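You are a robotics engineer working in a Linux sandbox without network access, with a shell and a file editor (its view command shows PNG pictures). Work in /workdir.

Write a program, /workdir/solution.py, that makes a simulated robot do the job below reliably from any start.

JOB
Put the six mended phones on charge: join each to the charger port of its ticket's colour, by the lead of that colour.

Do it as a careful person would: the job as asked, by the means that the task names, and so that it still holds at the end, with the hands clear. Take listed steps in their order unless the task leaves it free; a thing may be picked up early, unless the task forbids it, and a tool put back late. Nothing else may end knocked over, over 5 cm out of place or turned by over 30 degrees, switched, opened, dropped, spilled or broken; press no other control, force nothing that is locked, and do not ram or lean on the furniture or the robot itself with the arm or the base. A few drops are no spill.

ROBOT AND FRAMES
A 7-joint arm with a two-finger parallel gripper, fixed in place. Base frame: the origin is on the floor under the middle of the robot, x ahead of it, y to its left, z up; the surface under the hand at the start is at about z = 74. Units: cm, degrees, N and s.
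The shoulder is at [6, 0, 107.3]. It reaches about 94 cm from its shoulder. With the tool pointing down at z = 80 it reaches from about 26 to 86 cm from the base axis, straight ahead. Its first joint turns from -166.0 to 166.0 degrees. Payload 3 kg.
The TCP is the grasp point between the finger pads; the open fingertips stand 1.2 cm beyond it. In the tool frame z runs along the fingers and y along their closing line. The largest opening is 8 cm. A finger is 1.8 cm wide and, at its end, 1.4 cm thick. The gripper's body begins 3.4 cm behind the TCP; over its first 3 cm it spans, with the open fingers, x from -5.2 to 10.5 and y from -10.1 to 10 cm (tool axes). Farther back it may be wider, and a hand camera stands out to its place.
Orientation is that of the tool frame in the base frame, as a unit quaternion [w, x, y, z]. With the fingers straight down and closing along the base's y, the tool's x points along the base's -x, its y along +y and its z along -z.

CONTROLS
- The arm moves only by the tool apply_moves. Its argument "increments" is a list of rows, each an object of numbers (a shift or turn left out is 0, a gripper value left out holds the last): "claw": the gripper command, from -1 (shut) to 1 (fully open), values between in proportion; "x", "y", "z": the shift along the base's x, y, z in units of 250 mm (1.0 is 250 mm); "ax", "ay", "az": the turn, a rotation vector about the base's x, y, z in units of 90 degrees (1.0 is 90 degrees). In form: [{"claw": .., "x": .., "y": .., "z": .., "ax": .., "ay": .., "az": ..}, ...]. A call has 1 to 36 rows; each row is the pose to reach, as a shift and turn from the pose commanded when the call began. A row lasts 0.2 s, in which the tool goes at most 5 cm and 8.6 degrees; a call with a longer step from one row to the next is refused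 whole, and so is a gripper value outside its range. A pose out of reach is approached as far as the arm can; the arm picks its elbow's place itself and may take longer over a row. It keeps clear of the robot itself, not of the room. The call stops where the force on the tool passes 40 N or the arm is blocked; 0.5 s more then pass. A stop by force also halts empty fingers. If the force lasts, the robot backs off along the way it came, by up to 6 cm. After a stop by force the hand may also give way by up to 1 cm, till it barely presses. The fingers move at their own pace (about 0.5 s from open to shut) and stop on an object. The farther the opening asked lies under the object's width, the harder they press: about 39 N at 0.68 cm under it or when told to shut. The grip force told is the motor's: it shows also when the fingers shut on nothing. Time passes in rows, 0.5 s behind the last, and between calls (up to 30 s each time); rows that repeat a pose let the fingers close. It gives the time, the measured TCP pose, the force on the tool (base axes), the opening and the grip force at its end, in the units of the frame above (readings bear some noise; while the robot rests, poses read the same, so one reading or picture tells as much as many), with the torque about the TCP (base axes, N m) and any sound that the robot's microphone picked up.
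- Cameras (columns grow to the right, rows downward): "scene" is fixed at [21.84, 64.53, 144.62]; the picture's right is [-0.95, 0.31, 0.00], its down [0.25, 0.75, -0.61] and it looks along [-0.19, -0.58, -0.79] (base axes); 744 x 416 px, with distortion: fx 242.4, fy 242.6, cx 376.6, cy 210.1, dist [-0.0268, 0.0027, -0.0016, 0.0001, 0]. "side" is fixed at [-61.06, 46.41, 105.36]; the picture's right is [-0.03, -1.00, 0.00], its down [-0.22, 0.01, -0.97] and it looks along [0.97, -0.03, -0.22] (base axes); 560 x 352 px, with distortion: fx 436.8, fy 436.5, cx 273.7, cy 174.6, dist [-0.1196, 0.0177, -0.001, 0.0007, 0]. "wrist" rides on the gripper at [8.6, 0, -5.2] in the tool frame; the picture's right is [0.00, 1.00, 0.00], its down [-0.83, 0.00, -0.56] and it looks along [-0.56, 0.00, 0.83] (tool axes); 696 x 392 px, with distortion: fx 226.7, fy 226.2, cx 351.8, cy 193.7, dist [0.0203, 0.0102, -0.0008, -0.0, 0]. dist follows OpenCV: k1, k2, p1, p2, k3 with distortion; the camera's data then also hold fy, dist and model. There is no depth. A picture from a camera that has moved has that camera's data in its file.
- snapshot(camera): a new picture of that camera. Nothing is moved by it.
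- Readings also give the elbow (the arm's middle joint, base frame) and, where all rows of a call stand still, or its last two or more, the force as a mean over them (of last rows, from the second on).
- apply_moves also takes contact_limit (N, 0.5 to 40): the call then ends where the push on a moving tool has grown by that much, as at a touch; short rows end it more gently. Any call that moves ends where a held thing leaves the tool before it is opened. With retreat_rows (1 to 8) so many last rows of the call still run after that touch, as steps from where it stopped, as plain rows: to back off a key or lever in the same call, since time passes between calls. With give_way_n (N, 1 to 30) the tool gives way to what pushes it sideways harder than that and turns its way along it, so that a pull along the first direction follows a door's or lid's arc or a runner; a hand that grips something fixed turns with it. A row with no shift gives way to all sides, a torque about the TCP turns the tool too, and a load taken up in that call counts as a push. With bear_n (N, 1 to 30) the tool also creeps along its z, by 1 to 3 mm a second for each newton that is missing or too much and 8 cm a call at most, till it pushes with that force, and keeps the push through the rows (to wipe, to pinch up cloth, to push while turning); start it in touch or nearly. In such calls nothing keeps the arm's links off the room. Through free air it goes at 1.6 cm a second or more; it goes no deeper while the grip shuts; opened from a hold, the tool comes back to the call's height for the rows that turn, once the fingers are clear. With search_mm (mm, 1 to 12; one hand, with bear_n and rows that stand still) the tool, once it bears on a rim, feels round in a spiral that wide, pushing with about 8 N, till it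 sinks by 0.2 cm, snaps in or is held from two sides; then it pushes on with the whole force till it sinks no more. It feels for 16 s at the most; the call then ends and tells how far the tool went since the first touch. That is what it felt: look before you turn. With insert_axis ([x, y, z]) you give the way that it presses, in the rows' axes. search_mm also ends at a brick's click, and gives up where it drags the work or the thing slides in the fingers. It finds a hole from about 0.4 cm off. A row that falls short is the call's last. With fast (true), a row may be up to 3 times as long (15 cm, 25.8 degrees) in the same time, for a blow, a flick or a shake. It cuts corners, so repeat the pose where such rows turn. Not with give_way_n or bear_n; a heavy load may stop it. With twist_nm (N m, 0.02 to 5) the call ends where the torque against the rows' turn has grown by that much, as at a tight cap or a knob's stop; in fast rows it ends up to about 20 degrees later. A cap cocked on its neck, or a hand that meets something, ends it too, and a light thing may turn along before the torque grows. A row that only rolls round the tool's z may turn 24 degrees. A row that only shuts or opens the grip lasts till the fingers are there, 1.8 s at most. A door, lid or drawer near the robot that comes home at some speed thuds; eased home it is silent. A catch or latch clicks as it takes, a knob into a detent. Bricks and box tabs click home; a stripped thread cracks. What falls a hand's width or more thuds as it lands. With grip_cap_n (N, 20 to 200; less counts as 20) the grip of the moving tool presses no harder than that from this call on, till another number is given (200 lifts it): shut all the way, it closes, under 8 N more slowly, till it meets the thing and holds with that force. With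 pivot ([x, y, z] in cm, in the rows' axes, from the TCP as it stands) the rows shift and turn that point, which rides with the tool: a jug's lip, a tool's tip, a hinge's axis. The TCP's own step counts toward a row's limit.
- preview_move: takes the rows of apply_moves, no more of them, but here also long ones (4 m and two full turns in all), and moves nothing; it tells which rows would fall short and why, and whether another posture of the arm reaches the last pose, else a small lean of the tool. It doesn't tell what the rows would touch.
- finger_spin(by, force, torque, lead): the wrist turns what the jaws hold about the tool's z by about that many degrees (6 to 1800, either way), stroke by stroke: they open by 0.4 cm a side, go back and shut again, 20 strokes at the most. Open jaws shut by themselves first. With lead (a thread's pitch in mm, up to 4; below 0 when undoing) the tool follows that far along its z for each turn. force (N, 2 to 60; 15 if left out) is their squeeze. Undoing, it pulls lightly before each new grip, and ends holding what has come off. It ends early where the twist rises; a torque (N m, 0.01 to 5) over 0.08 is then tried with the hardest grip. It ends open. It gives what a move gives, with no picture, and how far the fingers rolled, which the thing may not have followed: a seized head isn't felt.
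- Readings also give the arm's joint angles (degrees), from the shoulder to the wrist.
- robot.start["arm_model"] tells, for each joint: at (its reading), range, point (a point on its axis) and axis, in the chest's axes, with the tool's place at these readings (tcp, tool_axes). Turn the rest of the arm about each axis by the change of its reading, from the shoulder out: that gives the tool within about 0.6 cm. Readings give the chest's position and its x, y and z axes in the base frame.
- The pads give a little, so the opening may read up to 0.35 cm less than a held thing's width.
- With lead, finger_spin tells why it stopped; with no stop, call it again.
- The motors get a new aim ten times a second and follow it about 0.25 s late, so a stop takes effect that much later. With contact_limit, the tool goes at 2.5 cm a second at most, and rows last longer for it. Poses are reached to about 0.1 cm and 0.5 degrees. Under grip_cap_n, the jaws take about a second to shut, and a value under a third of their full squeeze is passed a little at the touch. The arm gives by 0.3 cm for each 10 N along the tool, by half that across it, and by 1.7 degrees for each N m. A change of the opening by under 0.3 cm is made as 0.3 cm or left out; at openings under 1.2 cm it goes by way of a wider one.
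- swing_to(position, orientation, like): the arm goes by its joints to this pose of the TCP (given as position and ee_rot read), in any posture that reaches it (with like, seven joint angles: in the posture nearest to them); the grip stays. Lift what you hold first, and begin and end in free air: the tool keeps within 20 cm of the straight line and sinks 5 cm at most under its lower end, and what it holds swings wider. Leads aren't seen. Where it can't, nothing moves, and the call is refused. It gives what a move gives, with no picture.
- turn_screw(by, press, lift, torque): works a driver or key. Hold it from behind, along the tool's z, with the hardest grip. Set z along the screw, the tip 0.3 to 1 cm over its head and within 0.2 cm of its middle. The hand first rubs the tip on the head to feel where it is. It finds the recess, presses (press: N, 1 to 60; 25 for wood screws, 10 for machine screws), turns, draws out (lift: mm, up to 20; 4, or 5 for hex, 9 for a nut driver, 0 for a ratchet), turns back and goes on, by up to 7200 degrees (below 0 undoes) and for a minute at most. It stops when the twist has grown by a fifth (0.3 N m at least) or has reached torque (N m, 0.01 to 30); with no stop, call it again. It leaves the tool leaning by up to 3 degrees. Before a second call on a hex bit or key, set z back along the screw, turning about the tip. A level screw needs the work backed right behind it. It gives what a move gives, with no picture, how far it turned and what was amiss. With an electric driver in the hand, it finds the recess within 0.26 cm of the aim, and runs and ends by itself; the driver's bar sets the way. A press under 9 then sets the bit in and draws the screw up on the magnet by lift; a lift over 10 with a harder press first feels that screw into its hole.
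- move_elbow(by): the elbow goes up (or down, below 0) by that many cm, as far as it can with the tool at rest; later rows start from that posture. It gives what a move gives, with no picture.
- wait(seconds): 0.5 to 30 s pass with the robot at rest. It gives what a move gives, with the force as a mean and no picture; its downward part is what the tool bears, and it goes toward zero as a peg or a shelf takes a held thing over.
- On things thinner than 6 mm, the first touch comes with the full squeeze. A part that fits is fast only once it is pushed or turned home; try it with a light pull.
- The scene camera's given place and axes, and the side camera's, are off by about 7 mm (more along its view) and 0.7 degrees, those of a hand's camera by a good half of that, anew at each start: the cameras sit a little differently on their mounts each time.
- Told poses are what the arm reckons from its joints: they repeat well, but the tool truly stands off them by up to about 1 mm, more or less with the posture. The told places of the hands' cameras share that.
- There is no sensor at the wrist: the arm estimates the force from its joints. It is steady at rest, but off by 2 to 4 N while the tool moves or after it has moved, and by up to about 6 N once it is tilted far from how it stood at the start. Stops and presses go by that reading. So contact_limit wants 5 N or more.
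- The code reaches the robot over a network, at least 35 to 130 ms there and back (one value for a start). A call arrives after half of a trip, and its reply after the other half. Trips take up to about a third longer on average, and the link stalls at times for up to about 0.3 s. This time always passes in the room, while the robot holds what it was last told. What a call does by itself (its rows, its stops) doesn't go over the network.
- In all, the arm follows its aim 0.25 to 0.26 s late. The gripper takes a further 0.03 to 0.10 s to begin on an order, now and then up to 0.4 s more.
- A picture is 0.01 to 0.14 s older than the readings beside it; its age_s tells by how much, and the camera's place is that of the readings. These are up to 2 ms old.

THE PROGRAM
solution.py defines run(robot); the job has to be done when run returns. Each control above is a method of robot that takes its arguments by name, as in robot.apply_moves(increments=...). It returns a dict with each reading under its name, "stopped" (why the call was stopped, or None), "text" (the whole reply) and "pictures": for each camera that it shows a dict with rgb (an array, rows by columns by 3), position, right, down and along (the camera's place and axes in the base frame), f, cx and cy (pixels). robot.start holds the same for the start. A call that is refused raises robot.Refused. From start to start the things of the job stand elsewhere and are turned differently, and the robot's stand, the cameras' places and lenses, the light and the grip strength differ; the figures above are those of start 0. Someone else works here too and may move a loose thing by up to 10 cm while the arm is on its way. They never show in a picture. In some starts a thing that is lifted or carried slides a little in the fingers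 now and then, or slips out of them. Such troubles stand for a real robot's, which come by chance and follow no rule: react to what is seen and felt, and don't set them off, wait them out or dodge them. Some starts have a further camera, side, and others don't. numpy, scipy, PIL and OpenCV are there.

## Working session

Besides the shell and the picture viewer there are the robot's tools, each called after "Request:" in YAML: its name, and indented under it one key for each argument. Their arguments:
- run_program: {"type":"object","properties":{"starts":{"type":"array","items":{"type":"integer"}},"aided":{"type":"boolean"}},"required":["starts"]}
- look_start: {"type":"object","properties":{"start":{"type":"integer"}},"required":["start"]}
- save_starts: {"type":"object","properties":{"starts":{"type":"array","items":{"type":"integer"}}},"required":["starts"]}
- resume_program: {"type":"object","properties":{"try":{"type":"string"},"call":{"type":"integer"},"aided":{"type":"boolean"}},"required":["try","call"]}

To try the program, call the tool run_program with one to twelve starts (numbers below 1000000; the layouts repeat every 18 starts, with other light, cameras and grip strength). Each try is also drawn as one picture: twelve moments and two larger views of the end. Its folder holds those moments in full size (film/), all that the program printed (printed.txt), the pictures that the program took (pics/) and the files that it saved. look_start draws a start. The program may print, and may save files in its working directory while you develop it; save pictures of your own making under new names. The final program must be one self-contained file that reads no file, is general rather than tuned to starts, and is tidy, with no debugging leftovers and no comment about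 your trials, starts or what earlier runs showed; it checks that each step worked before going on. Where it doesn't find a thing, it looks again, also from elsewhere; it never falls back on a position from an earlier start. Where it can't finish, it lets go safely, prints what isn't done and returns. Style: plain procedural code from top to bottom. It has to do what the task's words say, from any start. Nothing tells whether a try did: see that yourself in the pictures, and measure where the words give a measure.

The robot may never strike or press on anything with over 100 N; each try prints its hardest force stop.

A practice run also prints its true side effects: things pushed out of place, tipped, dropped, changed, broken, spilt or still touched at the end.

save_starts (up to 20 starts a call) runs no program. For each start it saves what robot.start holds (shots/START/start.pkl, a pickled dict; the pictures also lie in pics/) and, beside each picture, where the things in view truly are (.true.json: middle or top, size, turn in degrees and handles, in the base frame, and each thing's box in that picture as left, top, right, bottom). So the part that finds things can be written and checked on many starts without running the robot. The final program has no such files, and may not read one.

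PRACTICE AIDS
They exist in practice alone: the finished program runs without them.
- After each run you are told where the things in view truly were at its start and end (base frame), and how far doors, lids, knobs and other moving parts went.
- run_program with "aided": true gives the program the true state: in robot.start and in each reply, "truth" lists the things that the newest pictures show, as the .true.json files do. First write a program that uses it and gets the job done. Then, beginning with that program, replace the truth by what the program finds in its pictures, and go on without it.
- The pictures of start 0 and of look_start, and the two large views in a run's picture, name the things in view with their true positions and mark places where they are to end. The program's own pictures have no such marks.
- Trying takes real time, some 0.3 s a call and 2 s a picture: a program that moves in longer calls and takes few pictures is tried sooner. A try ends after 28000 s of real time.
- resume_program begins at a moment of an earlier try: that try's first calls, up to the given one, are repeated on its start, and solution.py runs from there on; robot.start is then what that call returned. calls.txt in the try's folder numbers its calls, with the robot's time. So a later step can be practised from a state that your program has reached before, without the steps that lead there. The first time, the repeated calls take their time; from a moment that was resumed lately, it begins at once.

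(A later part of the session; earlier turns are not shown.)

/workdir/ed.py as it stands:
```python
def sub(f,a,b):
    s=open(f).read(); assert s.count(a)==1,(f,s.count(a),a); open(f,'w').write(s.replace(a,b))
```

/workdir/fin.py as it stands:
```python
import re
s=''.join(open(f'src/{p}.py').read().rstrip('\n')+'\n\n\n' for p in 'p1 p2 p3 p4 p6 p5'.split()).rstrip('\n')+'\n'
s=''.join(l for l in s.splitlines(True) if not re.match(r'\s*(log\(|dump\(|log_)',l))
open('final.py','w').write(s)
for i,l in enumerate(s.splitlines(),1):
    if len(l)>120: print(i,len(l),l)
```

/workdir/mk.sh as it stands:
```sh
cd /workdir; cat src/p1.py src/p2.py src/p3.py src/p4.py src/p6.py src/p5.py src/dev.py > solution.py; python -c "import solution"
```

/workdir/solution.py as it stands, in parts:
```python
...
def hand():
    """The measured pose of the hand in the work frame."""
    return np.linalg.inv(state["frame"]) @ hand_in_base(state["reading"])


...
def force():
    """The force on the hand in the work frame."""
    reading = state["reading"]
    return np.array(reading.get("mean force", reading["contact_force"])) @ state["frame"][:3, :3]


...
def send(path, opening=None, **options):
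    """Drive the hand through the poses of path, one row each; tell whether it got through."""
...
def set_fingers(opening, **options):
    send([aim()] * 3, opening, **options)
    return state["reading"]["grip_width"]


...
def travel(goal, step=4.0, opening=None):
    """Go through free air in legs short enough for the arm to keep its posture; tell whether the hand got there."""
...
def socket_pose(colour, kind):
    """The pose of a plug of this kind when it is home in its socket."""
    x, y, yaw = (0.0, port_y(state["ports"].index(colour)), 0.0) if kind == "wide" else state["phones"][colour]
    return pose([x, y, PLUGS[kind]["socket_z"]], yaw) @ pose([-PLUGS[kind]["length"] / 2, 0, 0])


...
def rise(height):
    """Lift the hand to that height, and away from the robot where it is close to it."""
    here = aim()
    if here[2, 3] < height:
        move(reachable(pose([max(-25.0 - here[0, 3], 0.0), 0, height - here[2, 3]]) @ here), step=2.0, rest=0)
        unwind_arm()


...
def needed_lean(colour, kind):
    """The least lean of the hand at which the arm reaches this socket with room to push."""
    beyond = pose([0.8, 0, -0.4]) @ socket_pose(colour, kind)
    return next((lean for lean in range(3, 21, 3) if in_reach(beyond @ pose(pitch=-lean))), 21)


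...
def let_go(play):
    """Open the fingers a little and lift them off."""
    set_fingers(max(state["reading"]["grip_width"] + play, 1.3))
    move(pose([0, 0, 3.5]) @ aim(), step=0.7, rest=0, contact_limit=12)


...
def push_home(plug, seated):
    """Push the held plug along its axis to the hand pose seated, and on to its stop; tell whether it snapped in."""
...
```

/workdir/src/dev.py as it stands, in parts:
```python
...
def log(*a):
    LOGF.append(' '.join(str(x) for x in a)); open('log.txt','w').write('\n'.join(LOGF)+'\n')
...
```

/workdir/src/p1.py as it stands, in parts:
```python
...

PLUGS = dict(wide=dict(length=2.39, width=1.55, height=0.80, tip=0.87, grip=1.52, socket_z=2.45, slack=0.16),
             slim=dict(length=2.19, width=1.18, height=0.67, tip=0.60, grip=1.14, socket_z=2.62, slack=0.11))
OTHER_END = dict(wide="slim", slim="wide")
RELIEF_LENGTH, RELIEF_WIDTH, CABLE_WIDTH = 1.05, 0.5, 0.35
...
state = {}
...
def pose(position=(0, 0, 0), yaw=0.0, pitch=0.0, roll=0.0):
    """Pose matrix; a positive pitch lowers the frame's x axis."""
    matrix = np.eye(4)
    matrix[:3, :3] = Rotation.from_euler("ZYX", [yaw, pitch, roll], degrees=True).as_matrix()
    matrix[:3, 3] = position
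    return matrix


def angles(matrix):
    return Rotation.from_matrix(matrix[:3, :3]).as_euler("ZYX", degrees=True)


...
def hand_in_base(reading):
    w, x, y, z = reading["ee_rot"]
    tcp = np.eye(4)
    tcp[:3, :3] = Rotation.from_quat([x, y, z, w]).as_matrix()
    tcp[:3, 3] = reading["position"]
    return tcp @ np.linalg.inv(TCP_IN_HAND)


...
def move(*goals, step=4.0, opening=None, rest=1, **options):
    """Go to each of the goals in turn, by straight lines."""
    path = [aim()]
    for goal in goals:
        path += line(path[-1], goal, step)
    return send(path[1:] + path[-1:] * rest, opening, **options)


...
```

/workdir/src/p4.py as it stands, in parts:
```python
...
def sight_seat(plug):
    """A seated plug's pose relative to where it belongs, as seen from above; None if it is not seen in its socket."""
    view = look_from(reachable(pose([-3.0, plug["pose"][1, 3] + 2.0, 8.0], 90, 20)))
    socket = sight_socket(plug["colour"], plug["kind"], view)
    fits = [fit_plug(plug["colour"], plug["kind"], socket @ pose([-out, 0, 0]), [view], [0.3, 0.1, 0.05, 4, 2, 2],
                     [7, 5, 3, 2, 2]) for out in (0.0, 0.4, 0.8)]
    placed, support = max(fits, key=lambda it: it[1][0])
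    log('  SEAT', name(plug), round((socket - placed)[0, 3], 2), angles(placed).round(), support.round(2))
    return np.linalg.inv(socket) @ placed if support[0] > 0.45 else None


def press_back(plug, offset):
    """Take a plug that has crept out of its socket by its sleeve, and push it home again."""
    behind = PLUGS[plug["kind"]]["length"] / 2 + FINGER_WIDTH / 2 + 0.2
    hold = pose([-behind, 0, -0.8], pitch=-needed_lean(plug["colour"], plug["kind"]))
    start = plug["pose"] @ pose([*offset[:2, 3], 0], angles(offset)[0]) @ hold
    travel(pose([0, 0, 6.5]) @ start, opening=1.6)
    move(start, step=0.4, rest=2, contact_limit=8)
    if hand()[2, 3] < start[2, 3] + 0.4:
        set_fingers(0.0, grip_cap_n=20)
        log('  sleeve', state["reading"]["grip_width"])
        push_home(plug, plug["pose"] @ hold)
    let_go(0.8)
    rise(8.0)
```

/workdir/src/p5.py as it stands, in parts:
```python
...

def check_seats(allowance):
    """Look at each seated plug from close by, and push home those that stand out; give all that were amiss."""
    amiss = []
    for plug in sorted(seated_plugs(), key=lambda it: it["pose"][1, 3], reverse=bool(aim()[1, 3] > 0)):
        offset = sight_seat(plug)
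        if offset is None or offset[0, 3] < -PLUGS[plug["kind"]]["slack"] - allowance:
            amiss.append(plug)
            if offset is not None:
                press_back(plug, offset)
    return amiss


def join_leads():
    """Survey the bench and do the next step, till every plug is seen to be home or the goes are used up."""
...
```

View /workdir/v/a.png

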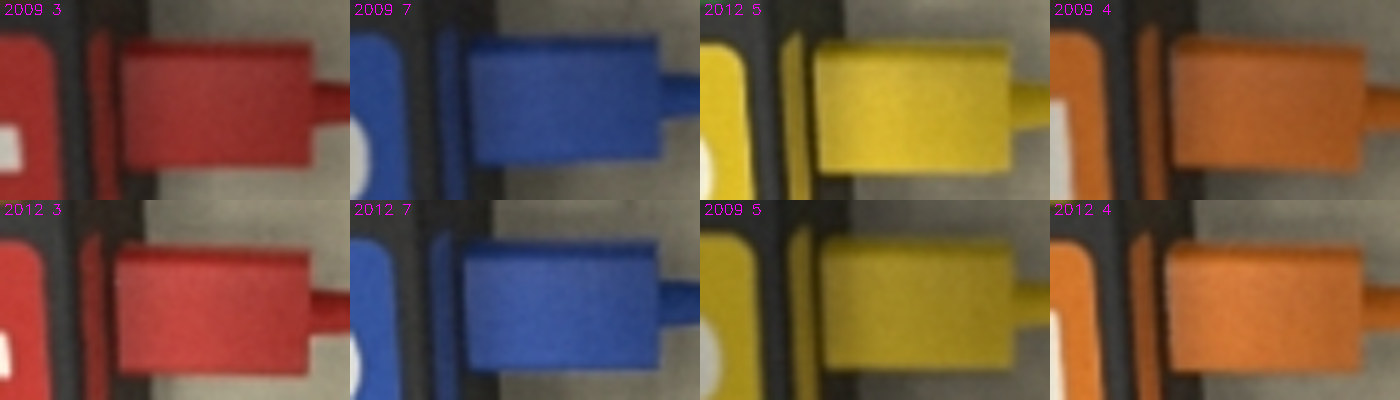

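```bash
cd /workdir && python - <<'E'
from ed import sub
sub('src/p1.py','''PLUGS = dict(wide=dict(length=2.39, width=1.55, height=0.80, tip=0.87, grip=1.52, socket_z=2.45, slack=0.16),
             slim=dict(length=2.19, width=1.18, height=0.67, tip=0.60, grip=1.14, socket_z=2.62, slack=0.11))
''','''PLUGS = dict(wide=dict(length=2.39, width=1.55, height=0.80, tip=0.87, grip=1.52, socket_z=2.45, slack=0.16, skew=6.0),
             slim=dict(length=2.19, width=1.18, height=0.67, tip=0.60, grip=1.14, socket_z=2.62, slack=0.05, skew=4.0))
''')
f='src/p4.py'
sub(f,'''    placed, support = max(fits, key=lambda it: it[1][0])
    log('  SEAT\'''','''    placed, support = max(fits, key=lambda it: it[1][0] - ((it[0] - socket)[0, 3] > 0.25))
    log('  SEAT\'''')
sub(f,'''    """Take a plug that has crept out of its socket by its sleeve, and push it home again."""''','''    """Take a plug that has crept out of its socket by its sleeve, set it straight and push it home again."""''')
sub(f,'''        log('  sleeve', state["reading"]["grip_width"])
''','''        log('  sleeve', state["reading"]["grip_width"])
        move(pose([offset[0, 3], 0, 0]) @ plug["pose"] @ hold, step=0.2)
''')
f='src/p5.py'
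sub(f,'''def check_seats(allowance):
    """Look at each seated plug from close by, and push home those that stand out; give all that were amiss."""''','''def check_seats(allowance):
    """Look at each seated plug from close by, and push home any that stands out or askew; give all that were amiss."""''')
sub(f,'''        offset = sight_seat(plug)
        if offset is None or offset[0, 3] < -PLUGS[plug["kind"]]["slack"] - allowance:
            amiss.append(plug)
            if offset is not None:
                press_back(plug, offset)
''','''        offset, size = sight_seat(plug), PLUGS[plug["kind"]]
        if offset is None:
            amiss.append(plug)
        elif -offset[0, 3] > size["slack"] + allowance or abs(angles(offset)[0]) > size["skew"]:
            amiss.append(plug)
            press_back(plug, offset)
''')
E
python fin.py; python t_end.py 039_start2009 039_start2012 038_start1011
sed -e '/crops.pkl/d' t_end.py > t_end3.py; cat >> t_end3.py <<'E'
import base64,os
st={k:F.state[k] for k in('frame','mount','told_mount','ports','phones','home','span','wall')}; st.update(edge=-32.4,tries={},misses=[],mistaken=[[] for _ in range(6)],on_top=[],goes=[0]*6)
os.system('sh mk.sh')
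open('solution.py','a').write(f'''
import base64
def run(robot):
    state.update(robot=robot, reading=robot.start, aim_in_base=hand_in_base(robot.start))
    state.update(pickle.loads(base64.b64decode({base64.b64encode(pickle.dumps(st))!r})))
    join_leads()
    print('home', len(state["home"]), 't', state["reading"]["time_s"])
''')
E
python t_end3.py 039_start2009; grep -h SEAT runs/03[3-7]*/log.txt | python -c "
import sys,re,numpy as np
R={'wide':[],'slim':[]}
for l in sys.stdin:
    t=l.split(); R[t[1]].append((float(t[4]),float(re.findall(r'\[([^\]]*)\]',l)[0].split()[0])))
for k,v in R.items(): print(k,len(v),np.percentile(v,[0,2,50,98,100],axis=0).T)"
```

```text
start1011  Sy+00/+1 Sr-07/+1 Sg-07/+1 Wr+08/-0 Wo+09/+0 Wy+04/-0 Wg+09/-3 Wb+05/+1 Wp+08/+2 Sp-06/+1 So-10/+0 Sb-08/-0
start2009  Sy+08/+9 Sr-07/+1 Sg-05/-0 Wr+03/+0 Wo+10/-2 Wy+03/+0 Wg+10/+3 Wb+03/+2 Wp+08/+3 Sp-03/+1 So-08/-1 Sb-05/+0
start2012  Sy-05/+2 Sr-06/+1 Sg-06/+2 Wr+07/-1 Wo+11/-1 Wy+04/+0 Wg+10/+1 Wb+05/+1 Wp+07/+2 Sp-04/+0 So-09/+0 Sb-05/-0
start2009  Sy+08/+9 Sr-07/+1 Sg-05/-0 Wr+03/+0 Wo+10/-2 Wy+03/+0 Wg+10/+3 Wb+03/+2 Wp+08/+3 Sp-03/+1 So-08/-1 Sb-05/+0
wide 109 [[ 0.01  0.02  0.07  0.15  0.16]
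 [-3.   -3.    1.    4.    5.  ]]
slim 109 [[-0.13   -0.12   -0.07   -0.0216  0.1   ]
 [-5.     -1.      1.      2.      2.    ]]
```

Request:
resume_program:
  try: "039_start2009"
  call: 1138

```text
start 2009: the program ran to its end; ended at 1502 s after 134 calls; force stops 0; side effects: none; picture: runs/040_start2009/film.png
truly, at the start (base frame, cm): yellow lead middle [30.6, 44.0, 74.2]; wide yellow plug middle [32.9, 55.1, 74.4], turned -6.0 degrees; slim yellow plug middle [38.1, 54.5, 74.3], turned -6.0 degrees; red lead middle [6.3, 50.7, 74.0]; wide red plug middle [12.9, 61.2, 74.4], turned -44.0 degrees; slim red plug middle [16.6, 57.5, 74.3], turned -44.0 degrees; green lead middle [41.1, 24.4, 74.2]; wide green plug middle [45.8, 35.9, 74.4], turned -34.0 degrees; slim green plug middle [50.1, 32.9, 74.3], turned -34.0 degrees; purple lead middle [14.0, 57.4, 74.3]; wide purple plug middle [23.0, 66.6, 74.4], turned -68.0 degrees; slim purple plug middle [24.9, 61.7, 74.3], turned -68.0 degrees; orange lead middle [53.7, 21.1, 74.2]; wide orange plug middle [61.4, 30.8, 74.4], turned -51.0 degrees; slim orange plug middle [64.7, 26.8, 74.3], turned -51.0 degrees; blue lead middle [32.1, 35.9, 74.2]
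truly, at the end (base frame, cm): yellow lead middle [25.3, 63.1, 76.2]; wide yellow plug middle [41.5, 57.9, 76.4], turned -45.0 degrees; slim yellow plug middle [19.8, 79.5, 76.6], turned -43.0 degrees; red lead middle [24.2, 60.7, 75.2]; wide red plug middle [37.1, 62.3, 76.4], turned -45.0 degrees; slim red plug middle [25.9, 73.5, 76.6], turned -45.0 degrees; green lead middle [30.6, 54.8, 75.0]; wide green plug middle [43.7, 55.6, 76.3], turned -42.0 degrees; slim green plug middle [32.0, 67.4, 76.6], turned -45.0 degrees; purple lead middle [43.9, 38.9, 75.1]; wide purple plug middle [48.1, 51.2, 76.4], turned -43.0 degrees; slim purple plug middle [53.2, 46.2, 76.6], turned -45.0 degrees; orange lead middle [42.5, 43.3, 75.1]; wide orange plug middle [39.2, 60.1, 76.4], turned -48.0 degrees; slim orange plug middle [59.3, 40.1, 76.6], turned -46.0 degrees; blue lead middle [48.6, 36.7, 75.4]
home 12 t 1501.4
```

```bash
cd /workdir && cp final.py solution.py; grep -v socket runs/040_start2009/log.txt | cut -c1-330 | grep -E "yellow|sleeve|push|STOP"; grep "SEAT slim orange" runs/033_start99/log.txt; grep -o "slim orange plug middle[^;]*" runs/033_start99/*.txt | tail -1
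```

```text
  SEAT slim yellow plug 0.08 [ 9. -1.  0.] [0.88]
  sleeve 0.4
  push False [-3.4 -2.   3.2] [ 0.31  0.12 -0.34] 0.12:0.23:[5,-1,0] 0.27:0.22:[6,-1,0] 0.42:0.14:[12,1,0] 0.57:0.13:[15,3,0] 0.72:0.11:[17,4,0] 0.87:0.01:[20,4,0] 1.02:-0.14:[20,4,0] 1.17:-0.31:[23,7,0]
  STOP None [-3.28 28.01  7.94] [-3.01 27.74  8.  ] [-0.9  1.8  1.9]
  STOP None [-3.39 27.28  7.99] [-3.   25.59  8.  ] [-0.9  0.5  1.8] [w7]
  SEAT wide yellow plug 0.03 [ 0. -0.  0.] [0.79] [w12]
  SEAT slim yellow plug 0.04 [ 2. -0.  0.] [0.9] [w24]
  SEAT wide yellow plug 0.04 [ 0. -0.  0.] [0.8] [w29]
  SEAT slim orange plug 0.1 [-5.  0. -0.] [0.93] [w182]
```

```bash
cd /workdir && python t_end3.py 039_start2009 >/dev/null && cat >> solution.py <<'E'
def probe(colour):
    plug=dict(colour=colour,kind='slim',pose=socket_pose(colour,'slim')); offset=sight_seat(plug)
    hold=pose([-0.3,0,-0.25],pitch=-needed_lean(colour,'slim'))
    start=plug['pose']@pose([*offset[:2,3],0],angles(offset)[0])@hold
    travel(pose([0,0,6.5])@start,opening=2.2); move(start,step=0.4,rest=2,contact_limit=8)
    log('grip',set_fingers(0.0,grip_cap_n=200),(hand()-start)[:3,3].round(2),force().round(1))
    base=pose([offset[0,3],0,0])@plug['pose']@hold; move(base,step=0.2,rest=2); rest=force(); h0=hand()
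    for d in (-0.1,-0.2,-0.3,-0.4,-0.5,-0.6,-0.8,-1.0):
        send([pose([d,0,0])@base]*3); log(' pull',d,(hand()-h0)[:3,3].round(2),(force()-rest).round(1),[l for l in state['reading']['text'].split('\n') if 'ound' in l])
    push_home(plug,plug['pose']@hold); let_go(0.8); rise(8.0); sight_seat(plug)
def join_leads():
    probe(2); probe(0)
E
```

```text
(no output)
```

Request:
resume_program:
  try: "039_start2009"
  call: 1138

```text
start 2009: the program ran to its end; ended at 1509 s after 85 calls; force stops 0; side effects: none; picture: runs/041_start2009/film.png
truly, at the start (base frame, cm): yellow lead middle [30.6, 44.0, 74.2]; wide yellow plug middle [32.9, 55.1, 74.4], turned -6.0 degrees; slim yellow plug middle [38.1, 54.5, 74.3], turned -6.0 degrees; red lead middle [6.3, 50.7, 74.0]; wide red plug middle [12.9, 61.2, 74.4], turned -44.0 degrees; slim red plug middle [16.6, 57.5, 74.3], turned -44.0 degrees; green lead middle [41.1, 24.4, 74.2]; wide green plug middle [45.8, 35.9, 74.4], turned -34.0 degrees; slim green plug middle [50.1, 32.9, 74.3], turned -34.0 degrees; purple lead middle [14.0, 57.4, 74.3]; wide purple plug middle [23.0, 66.6, 74.4], turned -68.0 degrees; slim purple plug middle [24.9, 61.7, 74.3], turned -68.0 degrees; orange lead middle [53.7, 21.1, 74.2]; wide orange plug middle [61.4, 30.8, 74.4], turned -51.0 degrees; slim orange plug middle [64.7, 26.8, 74.3], turned -51.0 degrees; blue lead middle [32.1, 35.9, 74.2]
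truly, at the end (base frame, cm): yellow lead middle [25.2, 63.1, 75.7]; wide yellow plug middle [41.5, 57.9, 76.4], turned -45.0 degrees; slim yellow plug middle [19.5, 79.4, 76.0], turned -44.0 degrees; red lead middle [24.3, 60.7, 75.2]; wide red plug middle [37.1, 62.3, 76.4], turned -46.0 degrees; slim red plug middle [25.9, 73.5, 76.6], turned -45.0 degrees; green lead middle [30.6, 54.8, 75.0]; wide green plug middle [43.7, 55.6, 76.3], turned -42.0 degrees; slim green plug middle [32.0, 67.4, 76.6], turned -45.0 degrees; purple lead middle [43.9, 38.9, 75.1]; wide purple plug middle [48.1, 51.2, 76.4], turned -43.0 degrees; slim purple plug middle [53.2, 46.2, 76.6], turned -45.0 degrees; orange lead middle [42.5, 43.3, 75.1]; wide orange plug middle [39.2, 60.1, 76.4], turned -47.0 degrees; slim orange plug middle [59.3, 40.1, 76.6], turned -46.0 degrees; blue lead middle [48.6, 36.7, 75.4]
home 12 t 1508.8
```

```bash
cd /workdir && cp final.py solution.py; grep -v socket runs/041_start2009/log.txt | cut -c1-400
```

```text
  SEAT slim yellow plug 0.07 [ 9. -1.  0.] [0.88]
  STOP stopped in row 18: the force on the tool changed by as much as was asked; the commanded pose now lies on the row's line, as far along as the tool got [-1.58 31.96  2.88] [-1.52 31.92  2.37] [-1.2 -0.4  2.6]
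grip 1.13 [-0.05  0.01  0.51] [-0.4 -0.1  2.6]
 pull -0.1 [0. 0. 0.] [ 2.3  1.  -0.4] []
 pull -0.2 [-0. -0.  0.] [ 6.9  2.8 -1.3] []
 pull -0.3 [-0.   -0.   -0.01] [10.1  4.9 -2.4] []
 pull -0.4 [-0.   -0.   -0.01] [11.2  4.  -2.4] []
 pull -0.5 [-0.11  0.    0.01] [12.8  5.4 -2.7] []
 pull -0.6 [-0.11  0.01  0.01] [14.9  6.2 -3.2] []
 pull -0.8 [-0.32  0.01 -0.03] [14.5  4.7 -3. ] []
 pull -1.0 [-0.75  0.06 -0.04] [ 9.   4.7 -2.3] []
  push False [-0.3  0.3  8.3] [-0.02  0.01 -0.26] -0.87:0.82:[3,0,1] -0.72:0.66:[4,1,-1] -0.57:0.61:[6,1,0] -0.42:0.6:[11,4,-2] -0.27:0.61:[15,5,-2] -0.12:0.59:[16,5,-2] 0.03:0.5:[18,6,-1] 0.18:0.45:[21,7,0] 0.33:0.23:[22,9,2] 0.48:0.21:[27,11,2] 0.63:0.15:[28,11,2] 0.78:0.12:[30,11,1] 0.93:0.02:[33,12,0]
  STOP None [-2.31 33.11  7.96] [-2.51 33.56  8.  ] [-0.3  0.   1.4]
  STOP None [-2.64 33.19  8.04] [-3.  34.2  8. ] [-1.3 -0.9  0.4] [w2]
  SEAT slim yellow plug 0.69 [ 5. -0.  0.] [0.79] [w3]
  SEAT slim red plug -0.06 [ 1. -0.  0.] [0.93]
grip 1.15 [-0.07 -0.02 -0.01] [-2.  -2.   1.6]
 pull -0.1 [-0.01  0.   -0.01] [ 2.9  1.  -0.5] []
 pull -0.2 [-0.14  0.02 -0.03] [ 3.6  1.6 -1.2] []
 pull -0.3 [-0.15  0.01 -0.03] [ 6.4  2.8 -1.1] []
 pull -0.4 [-0.15  0.01 -0.03] [ 8.   2.  -1.1] []
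 pull -0.5 [-0.19  0.   -0.03] [ 9.4  2.8 -1. ] []
 pull -0.6 [-0.23  0.02 -0.03] [ 9.9  2.  -0.4] []
 pull -0.8 [-0.62  0.03 -0.02] [ 7.1  2.2 -0.6] []
 pull -1.0 [-0.98  0.07 -0.02] [1.1 4.1 0.1] []
  push True [-1.3  0.2  1.9] [ 0.03  0.02 -0.03] -0.74:0.77:[1,1,1] -0.59:0.63:[2,1,1] -0.44:0.55:[5,1,0] -0.29:0.54:[11,3,-2] -0.14:0.4:[8,3,-2] 0.01:0.28:[10,3,-3] 0.16:0.06:[10,4,-2] 0.31:-0.03:[12,4,-2] 0.46:-0.03:[17,6,-4] [w4]
  SEAT slim red plug -0.07 [ 1. -0. -0.] [0.93]
```

```bash
cd /workdir; ls; diff final.py solution.py && echo same; wc -l final.py; cat final.py | sed -n 1,420p
```

```text
all18.py
ba0.py
ba1.py
ba2.py
ba3.py
ba4.py
c1.py
dl.py
ed.py
ex0.py
fin.py
final.py
fk.py
flake.py
lg.py
lib0.py
lq.sh
m1.py
mk.sh
mkres.py
mp.py
ms.py
mv0.py
mx.py
old
ord.py
pics
pv.py
rect.py
runs
shots
solution.py
src
st_pitch.py
stack.py
start0
t1.py
t2.py
t_273.py
t_cov.py
t_end.py
t_end2.py
t_end3.py
t_harm.py
t_links.py
t_order.py
t_pinch.py
t_roll.py
t_seat.py
t_seat2.py
t_seat3.py
tc.py
td.py
tidy1.py
tidy2.py
v
view.py
zoom.py
same
1369 final.py
"""Join six phones to a six-port charger, each by the lead of its ticket's colour.

Lengths are in cm and angles in degrees.  The work frame has its origin on the bench under the
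middle of the charger's front; x points into the sockets, y to the left and z up.  The hand frame
has its origin between the fingertips; x points away from the wrist camera and z up the fingers.
A plug's frame has its origin in the middle of its coloured body, and x points to its metal tip.
A level pose lies flat on the bench.  Each lead has a wide plug for the charger and a slim one for
its phone.

The wrist camera finds the charger and the tickets.  Then, go by go, the bench is surveyed and one
step is done: a lead is lifted out of the others and laid straight, or one of its plugs is taken
and pushed home.  At the end every plug is looked at from close by.
"""
import itertools

import cv2
import numpy as np
from scipy.sparse.csgraph import dijkstra
from scipy.spatial import cKDTree
from scipy.spatial.transform import Rotation

COLOURS = ["red", "orange", "yellow", "green", "blue", "purple"]
HUES = np.radians([0.0, 26.5, 51.0, 137.0, 224.5, 266.0])
BARE, UNSEEN = -1, -2
BENCH_Z = 74.0
SHOULDER = np.array([6.0, 0.0, 107.3])
HAND_LENGTH, WRIST_OFFSET, LEAST_REACH = 21.9, 8.8, 25.0

TCP_IN_HAND = np.array([[-1.0, 0, 0, 0], [0, 1, 0, 0], [0, 0, -1, 1.2], [0, 0, 0, 1]])

PORT_PITCH = 3.1
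TOP_LABEL = dict(x=1.89, z=4.81, length=3.17, width=2.7)
FRONT_LABEL = dict(z=3.98, height=1.11, width=2.43)
TICKET = dict(x=4.21, z=3.08, length=5.78, width=5.05)
RACK_HEIGHT, RACK_LIP = 4.9, 0.9

PLUGS = dict(wide=dict(length=2.39, width=1.55, height=0.80, tip=0.87, grip=1.52, socket_z=2.45, slack=0.16, skew=6.0),
             slim=dict(length=2.19, width=1.18, height=0.67, tip=0.60, grip=1.14, socket_z=2.62, slack=0.05, skew=4.0))
OTHER_END = dict(wide="slim", slim="wide")
RELIEF_LENGTH, RELIEF_WIDTH, CABLE_WIDTH = 1.05, 0.5, 0.35
FINGER_WIDTH, FINGER_THICK, FINGER_ROW = 1.8, 1.42, 245
WRIST_RANGE = (-100.0, 200.0)
TIP_GAP, CARRY_HEIGHT = 0.1, 9.0
HALF_LEAD, WALL_ROOM = 23.0, 13.3
LEANS = (0, 8, -8, 15, -15, 21, -21, 27, -27, 33, -33)
TILTS = (0, 3, 6)
CELL = 0.1
MOST_GOES = 80

state = {}


# ---------------------------------------------------------------- geometry

def pose(position=(0, 0, 0), yaw=0.0, pitch=0.0, roll=0.0):
    """Pose matrix; a positive pitch lowers the frame's x axis."""
    matrix = np.eye(4)
    matrix[:3, :3] = Rotation.from_euler("ZYX", [yaw, pitch, roll], degrees=True).as_matrix()
    matrix[:3, 3] = position
    return matrix


def angles(matrix):
    return Rotation.from_matrix(matrix[:3, :3]).as_euler("ZYX", degrees=True)


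def apply(matrix, points):
    return np.asarray(points, float) @ matrix[:3, :3].T + matrix[:3, 3]


def wrap(angle):
    return (angle + 180.0) % 360.0 - 180.0


def rectangle(centre, side_a, side_b):
    centre, a, b = np.array(centre, float), np.array(side_a) / 2, np.array(side_b) / 2
    return np.array([centre - a - b, centre + a - b, centre + a + b, centre - a + b])


# ---------------------------------------------------------------- arm

def hand_in_base(reading):
    w, x, y, z = reading["ee_rot"]
    tcp = np.eye(4)
    tcp[:3, :3] = Rotation.from_quat([x, y, z, w]).as_matrix()
    tcp[:3, 3] = reading["position"]
    return tcp @ np.linalg.inv(TCP_IN_HAND)


def hand():
    """The measured pose of the hand in the work frame."""
    return np.linalg.inv(state["frame"]) @ hand_in_base(state["reading"])


def aim():
    """The commanded pose of the hand in the work frame."""
    return np.linalg.inv(state["frame"]) @ state["aim_in_base"]


def force():
    """The force on the hand in the work frame."""
    reading = state["reading"]
    return np.array(reading.get("mean force", reading["contact_force"])) @ state["frame"][:3, :3]


def shoulder():
    return apply(np.linalg.inv(state["frame"]), SHOULDER)


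def bearing(matrix):
    """The direction from the shoulder to a pose, in the base frame."""
    x, y, _ = (state["frame"] @ matrix)[:3, 3] - SHOULDER
    return float(np.degrees(np.arctan2(y, x)))


def wrist_turn(matrix):
    """The hand's yaw from the direction that points away from the robot, as the wrist counts it."""
    return float(wrap(angles(state["frame"] @ matrix)[0] - bearing(matrix) - 50.0) + 50.0)


def row_to(matrix, opening=None):
    """The row that takes the hand from its commanded pose to this one."""
    start, goal = state["aim_in_base"] @ TCP_IN_HAND, state["frame"] @ matrix @ TCP_IN_HAND
    shift = (goal[:3, 3] - start[:3, 3]) / 25.0
    turn = Rotation.from_matrix(goal[:3, :3] @ start[:3, :3].T).as_rotvec(degrees=True) / 90.0
    row = dict(zip(["x", "y", "z", "ax", "ay", "az"], map(float, [*shift, *turn])))
    if opening is not None:
        row["claw"] = float(np.clip(opening / 4.0 - 1.0, -1.0, 1.0))
    return row


def send(path, opening=None, **options):
    """Drive the hand through the poses of path, one row each; tell whether it got through."""
    for first in range(0, len(path), 36):
        part = path[first:first + 36]
        state["reading"] = state["robot"].apply_moves(increments=[row_to(goal, opening) for goal in part], **options)
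        state["aim_in_base"] = state["frame"] @ part[-1]
        if state["reading"]["stopped"] or "short by" in state["reading"]["text"]:
            state["aim_in_base"] = hand_in_base(state["reading"])
            return False
    return True


def in_reach(matrix):
    """Whether the arm gets the hand there without folding up."""
    x, y, z = apply(np.linalg.inv(matrix), shoulder())
    return (np.hypot(np.hypot(x, y) - WRIST_OFFSET, z - HAND_LENGTH) > LEAST_REACH
            and "would fall short" not in state["robot"].preview_move(increments=[row_to(matrix)]))


def holding():
    return state["reading"]["grip_width"] > 0.06 and state["reading"]["grasp_force"] > 5.0


def set_fingers(opening, **options):
    send([aim()] * 3, opening, **options)
    return state["reading"]["grip_width"]


def line(start, goal, step, turn_step=4.8):
    """Poses from start to goal, turning the way that the wrist allows."""
    first, last = angles(start), angles(goal)
    turn = wrap(last - first)
    turn[0] += 360.0 * round((wrist_turn(goal) - wrist_turn(start) - turn[0]) / 360.0)
    shift = goal[:3, 3] - start[:3, 3]
    count = int(max(1, np.ceil(np.linalg.norm(shift) / step), np.ceil(np.abs(turn).sum() / turn_step)))
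    return [pose(start[:3, 3] + shift * i / count, *(first + turn * i / count)) for i in range(1, count + 1)]


def move(*goals, step=4.0, opening=None, rest=1, **options):
    """Go to each of the goals in turn, by straight lines."""
    path = [aim()]
    for goal in goals:
        path += line(path[-1], goal, step)
    return send(path[1:] + path[-1:] * rest, opening, **options)


def unwind_arm():
    """With the hand at rest in free air, bring the arm back to its plain posture if it has wound away from it."""
    reading = state["reading"]
    if abs(reading["joint angles"][2]) > 28.0 and hand()[2, 3] > 5.5:
        plain = [bearing(hand()), 0, 0, 130, 0, 50, -wrist_turn(hand())]
        try:
            state["reading"] = state["robot"].swing_to(position=reading["position"], orientation=reading["ee_rot"],
                                                       like=plain)
        except state["robot"].Refused:
            return
        state["aim_in_base"] = hand_in_base(state["reading"])


def travel(goal, step=4.0, opening=None):
    """Go through free air in legs short enough for the arm to keep its posture; tell whether the hand got there."""
    for _ in range(2):
        path = line(aim(), goal, step)
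        through = True
        for leg in np.array_split(np.array(path), np.ceil(len(path) * step / 48.0)):
            through = through and send([*leg, leg[-1]], opening)
            unwind_arm()
        if through or "left the tool" in state["reading"]["text"]:
            break
    return through


# ---------------------------------------------------------------- pictures

def told_camera(picture):
    u, _, vt = np.linalg.svd(np.array([picture["right"], picture["down"], picture["along"]], float).T)
    matrix = np.eye(4)
    matrix[:3, :3] = u @ vt
    matrix[:3, 3] = picture["position"]
    return matrix


def digest(picture):
    """White-balance a picture on the bench, and split it into the six colours."""
    rgb = picture["rgb"].astype(np.float32)
    upper = rgb[:240:3, ::3].reshape(-1, 3)
    plain = upper[upper.min(1) > 0.62 * upper.max(1)]
    plain = plain[plain.sum(1) >= np.median(plain.sum(1))] if len(plain) else upper
    rgb = cv2.GaussianBlur(rgb / np.maximum(np.median(plain, 0), 1.0), (0, 0), 0.5)
    high, chroma = rgb.max(2), rgb.max(2) - rgb.min(2)
    hue = np.radians(cv2.cvtColor(rgb, cv2.COLOR_RGB2HSV)[..., 0])
    off = np.abs((hue - HUES[:, None, None] + np.pi) % (2 * np.pi) - np.pi).astype(np.float32)
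    maps = chroma * np.clip(1.3 - off / 0.33, 0.0, 1.0)
    coloured = (chroma > 0.3 * high) & (chroma > 0.1) & (off.min(0) < 0.33)
    lens = np.array([[picture["f"], 0, picture["cx"]], [0, picture.get("fy", picture["f"]), picture["cy"]], [0, 0, 1]])
    label = np.where(coloured, off.argmin(0), BARE).astype(np.int8)
    faint = np.where(coloured | (maps.max(0) > 0.15), off.argmin(0), BARE).astype(np.int8)
    return dict(maps=maps, grey=rgb.mean(2), label=label, faint=faint, lens=lens,
                dist=np.array(picture.get("dist", np.zeros(5)), float))


def look():
    """A wrist picture with the pose that the hand, at rest in free air, had for it."""
    picture = state["robot"].snapshot(camera="wrist")["pictures"]["wrist"]
    view = digest(picture)
    view["hand_in_base"] = told_camera(picture) @ np.linalg.inv(state["told_mount"])
    state["aim_in_base"] = view["hand_in_base"]
    return view


def hand_of(view):
    return np.linalg.inv(state["frame"]) @ view["hand_in_base"]


def camera_of(view):
    return hand_of(view) @ state["mount"]


def project(view, points, camera=None):
    """Pixels of points; those far outside the field of view are put well off the picture."""
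    camera = camera_of(view) if camera is None else camera
    local = (np.asarray(points, float) - camera[:3, 3]) @ camera[:3, :3]
    depth = np.maximum(local[..., 2], 1e-3)
    x, y = np.clip(local[..., 0] / depth, -3, 3), np.clip(local[..., 1] / depth, -3, 3)
    k1, k2, p1, p2, k3 = view["dist"]
    r2 = x * x + y * y
    gain = 1 + r2 * (k1 + r2 * (k2 + r2 * k3))
    u = x * gain + 2 * p1 * x * y + p2 * (r2 + 2 * x * x)
    v = y * gain + 2 * p2 * x * y + p1 * (r2 + 2 * y * y)
    lens = view["lens"]
    return np.stack([lens[0, 0] * u + lens[0, 2], lens[1, 1] * v + lens[1, 2]], -1)


def on_plane(view, pixels, z):
    """The points at height z that these pixels show."""
    camera = camera_of(view)
    flat = cv2.undistortPoints(np.array(pixels, float).reshape(-1, 1, 2), view["lens"], view["dist"]).reshape(-1, 2)
    rays = np.c_[flat, np.ones(len(flat))] @ camera[:3, :3].T
    return camera[:3, 3] + rays * ((z - camera[2, 3]) / np.minimum(rays[:, 2], -1e-3))[:, None]


def sample(image, pixels, outside=0.0, smooth=True):
    pixels = pixels.astype(np.float32)
    return cv2.remap(image.astype(np.float32, copy=False), pixels[..., 0], pixels[..., 1],
                     cv2.INTER_LINEAR if smooth else cv2.INTER_NEAREST, borderValue=outside)


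def grid(xs, ys, z):
    x, y = np.meshgrid(xs, ys, indexing="ij")
    return np.stack([x, y, np.full_like(x, z)], -1)


# ---------------------------------------------------------------- fitting outlines

def outline_marks(view, corners, shapes, reach):
    """Find the edges of convex shapes within reach pixels of their projected corners.

    A shape is (corner indices, map index, whether its outline is closed).  Each mark holds the two
    corners of its side, its place along that side, the edge's pixel and the outward normal.
    """
    height, width = view["label"].shape
    steps = np.arange(-reach - 2.5, reach + 2.51, 0.25)
    marks, tried = [np.zeros((0, 7))], 0
    for indices, channel, closed in shapes:
        points = corners[indices]
        if np.abs(points - [width / 2, height / 2]).max() > width:
            continue
        order = indices[cv2.convexHull(points.astype(np.float32), returnPoints=False).ravel()] if closed else indices
        spots = []
        for i, j in zip(order, np.roll(order, -1) if closed else order[1:]):
            along = corners[j] - corners[i]
            length = np.linalg.norm(along)
            if length < 5.0:
                continue
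            normal = np.array([along[1], -along[0]]) / length
            normal *= np.sign(normal @ (corners[i] - points.mean(0)))
            spots += [[i, j, t, *(corners[i] + t * along), *normal]
                      for t in np.linspace(0.15, 0.85, int(np.clip(length / 3, 2, 12)))]
        spots = np.array(spots).reshape(-1, 7)
        spots = spots[(np.abs(spots[:, 3:5] - [width / 2, height / 2]) < [width / 2 - 8, height / 2 - 8]).all(1)]
        if not len(spots):
            continue
        tried += len(spots)
        profile = sample(view["maps"][channel], spots[:, None, 3:5] + steps[:, None] * spots[:, None, 5:7])
        inner, outer = profile[:, :-20], profile[:, 20:]
        drop = profile[:, 7:-13] - profile[:, 13:-7]
        drop = np.where((outer < 0.45 * inner) & (inner > 0.1), drop, 0.0) / (1 + (steps[10:-10] / (1.5 * reach)) ** 2)
        best = drop.argmax(1)
        around = np.take_along_axis(profile, best[:, None] + np.arange(3, 18), 1)
        share = (around - around[:, -1:]) / np.maximum(around[:, :1] - around[:, -1:], 1e-3)
        spots[:, 3:5] += (steps[best + 3] + 0.25 * (share.sum(1) - 0.5))[:, None] * spots[:, 5:7]
        marks.append(spots[(drop.max(1) > 0.04) & (best > 0) & (best < drop.shape[1] - 1)])
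    return np.vstack(marks), tried


def mark_errors(corners, marks):
    first, second, share = corners[marks[:, 0].astype(int)], corners[marks[:, 1].astype(int)], marks[:, 2:3]
    return ((first + share * (second - first) - marks[:, 3:5]) * marks[:, 5:7]).sum(1)


def fit(model, shapes, views, start, spread, reaches):
    """Adjust the values of model(values, view) -> corner pixels till its shapes lie on the pictures' edges.

    Gives the values and, for each view, the share of the outline that was found where it belongs.
    """
    start, spread = np.array(start, float), np.array(spread, float)
    values = start.copy()
    for reach in reaches:
        found = [outline_marks(view, model(values, view), shapes, reach) for view in views]

        def errors(trial):
            return np.concatenate([mark_errors(model(trial, view), marks) for view, (marks, _) in zip(views, found)])

        error = errors(values)
        slopes = np.array([errors(values + 0.01 * nudge) - error for nudge in np.diag(spread)]).T / 0.01
        change = np.zeros(len(values))
        for scale in np.array([1.0, 0.6, 0.35, 0.25, 0.25]) * reach:
            weights = 1.0 / (1 + ((error + slopes @ change) / scale) ** 2) ** 2
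            change = np.linalg.solve(slopes.T @ (weights[:, None] * slopes) + np.eye(len(values)),
                                     (start - values) / spread - slopes.T @ (weights * error))
        values = values + change * spread
    support = [np.sum(np.abs(mark_errors(model(values, view), marks)) < 1.0) / max(tried, 8)
               for view, (marks, tried) in zip(views, found)]
    return values, np.array(support)


# ---------------------------------------------------------------- charger and phones

def port_y(index):
    return (index - 2.5) * PORT_PITCH


def label_corners(index):
    """The corners of a port's two colour labels, the one on top and the one over the socket."""
    top, front = TOP_LABEL, FRONT_LABEL
    return np.vstack([
        rectangle([top["x"], port_y(index), top["z"]], [top["length"], 0, 0], [0, top["width"], 0]),
        rectangle([0, port_y(index), front["z"]], [0, 0, front["height"]], [0, front["width"], 0])])


def ticket_corners(x, y, yaw):
    """The corners of the ticket of a phone whose socket is at x, y."""
    corners = rectangle([TICKET["x"], 0, TICKET["z"]], [TICKET["length"], 0, 0], [0, TICKET["width"], 0])
    return apply(pose([x, y, 0], yaw), corners)


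def find_charger(view):
    """Look for six labels of different colours in a row on a dark box; give its pose and their colours."""
    blobs = []
    for colour in range(len(COLOURS)):
        mask = cv2.morphologyEx((view["label"] == colour).astype(np.uint8), cv2.MORPH_CLOSE, np.ones((3, 3)))
        _, _, stats, middles = cv2.connectedComponentsWithStats(mask)
        blobs += [(colour, stat[4], *on_plane(view, middle, TOP_LABEL["z"])[0])
                  for stat, middle in zip(stats[1:], middles[1:]) if stat[4] >= 15]
    blobs = np.array(blobs).reshape(-1, 5)
    robot_place = np.linalg.inv(state["frame"])[:3, 3]
    best, best_size = None, 0.0
    for right, left in itertools.permutations(blobs[:, 2:], 2):
        if not 0.85 < np.linalg.norm(left - right) / (5 * PORT_PITCH) < 1.15:
            continue
        middle = (left + right) / 2
        charger = pose([middle[0], middle[1], 0], np.degrees(np.arctan2(right[0] - left[0], left[1] - right[1])))
        charger = charger @ pose([-TOP_LABEL["x"], 0, 0])
        apart = np.linalg.norm(np.linspace(right, left, 6)[:, None] - blobs[:, 2:], axis=2)
        row = blobs[apart.argmin(1)]
        if (middle - robot_place) @ charger[:3, 0] < 0 or apart.min(1).max() > 1.0 or len(set(row[:, 0])) < 6:
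            continue
        lid = apply(charger, grid(np.array([4.2, 4.8]), np.linspace(-8, 8, 17), TOP_LABEL["z"]))
        if np.median(sample(view["grey"], project(view, lid), 1.0)) < 0.5 and row[:, 1].sum() > best_size:
            best, best_size = (charger, row[:, 0].astype(int).tolist()), row[:, 1].sum()
    return best


def find_tickets(views):
    """The rough place along the rack of the ticket of each colour."""
    xs, ys = np.arange(0.0, 9.0, 0.1), np.arange(-45.0, 45.0, 0.1)
    size = (round(TICKET["width"] * 10), round(TICKET["length"] * 10))
    charger = list(itertools.product([-0.5, 5.0], [-3.2 * PORT_PITCH, 3.2 * PORT_PITCH], [3.0, 5.0]))
    labels = []
    for view in views:
        label = view["label"].copy()
        cv2.fillConvexPoly(label, cv2.convexHull(project(view, charger).astype(np.int32)), -1)
        labels.append(sample(label, project(view, grid(xs, ys, TICKET["z"])), -1, smooth=False))
    tickets = {}
    for colour in range(len(COLOURS)):
        cover = np.max([cv2.blur(np.float32(label == colour), size, borderType=cv2.BORDER_CONSTANT)
                        for label in labels], 0)
        i, j = np.unravel_index(cover.argmax(), cover.shape)
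        if cover[i, j] > 0.22:
```

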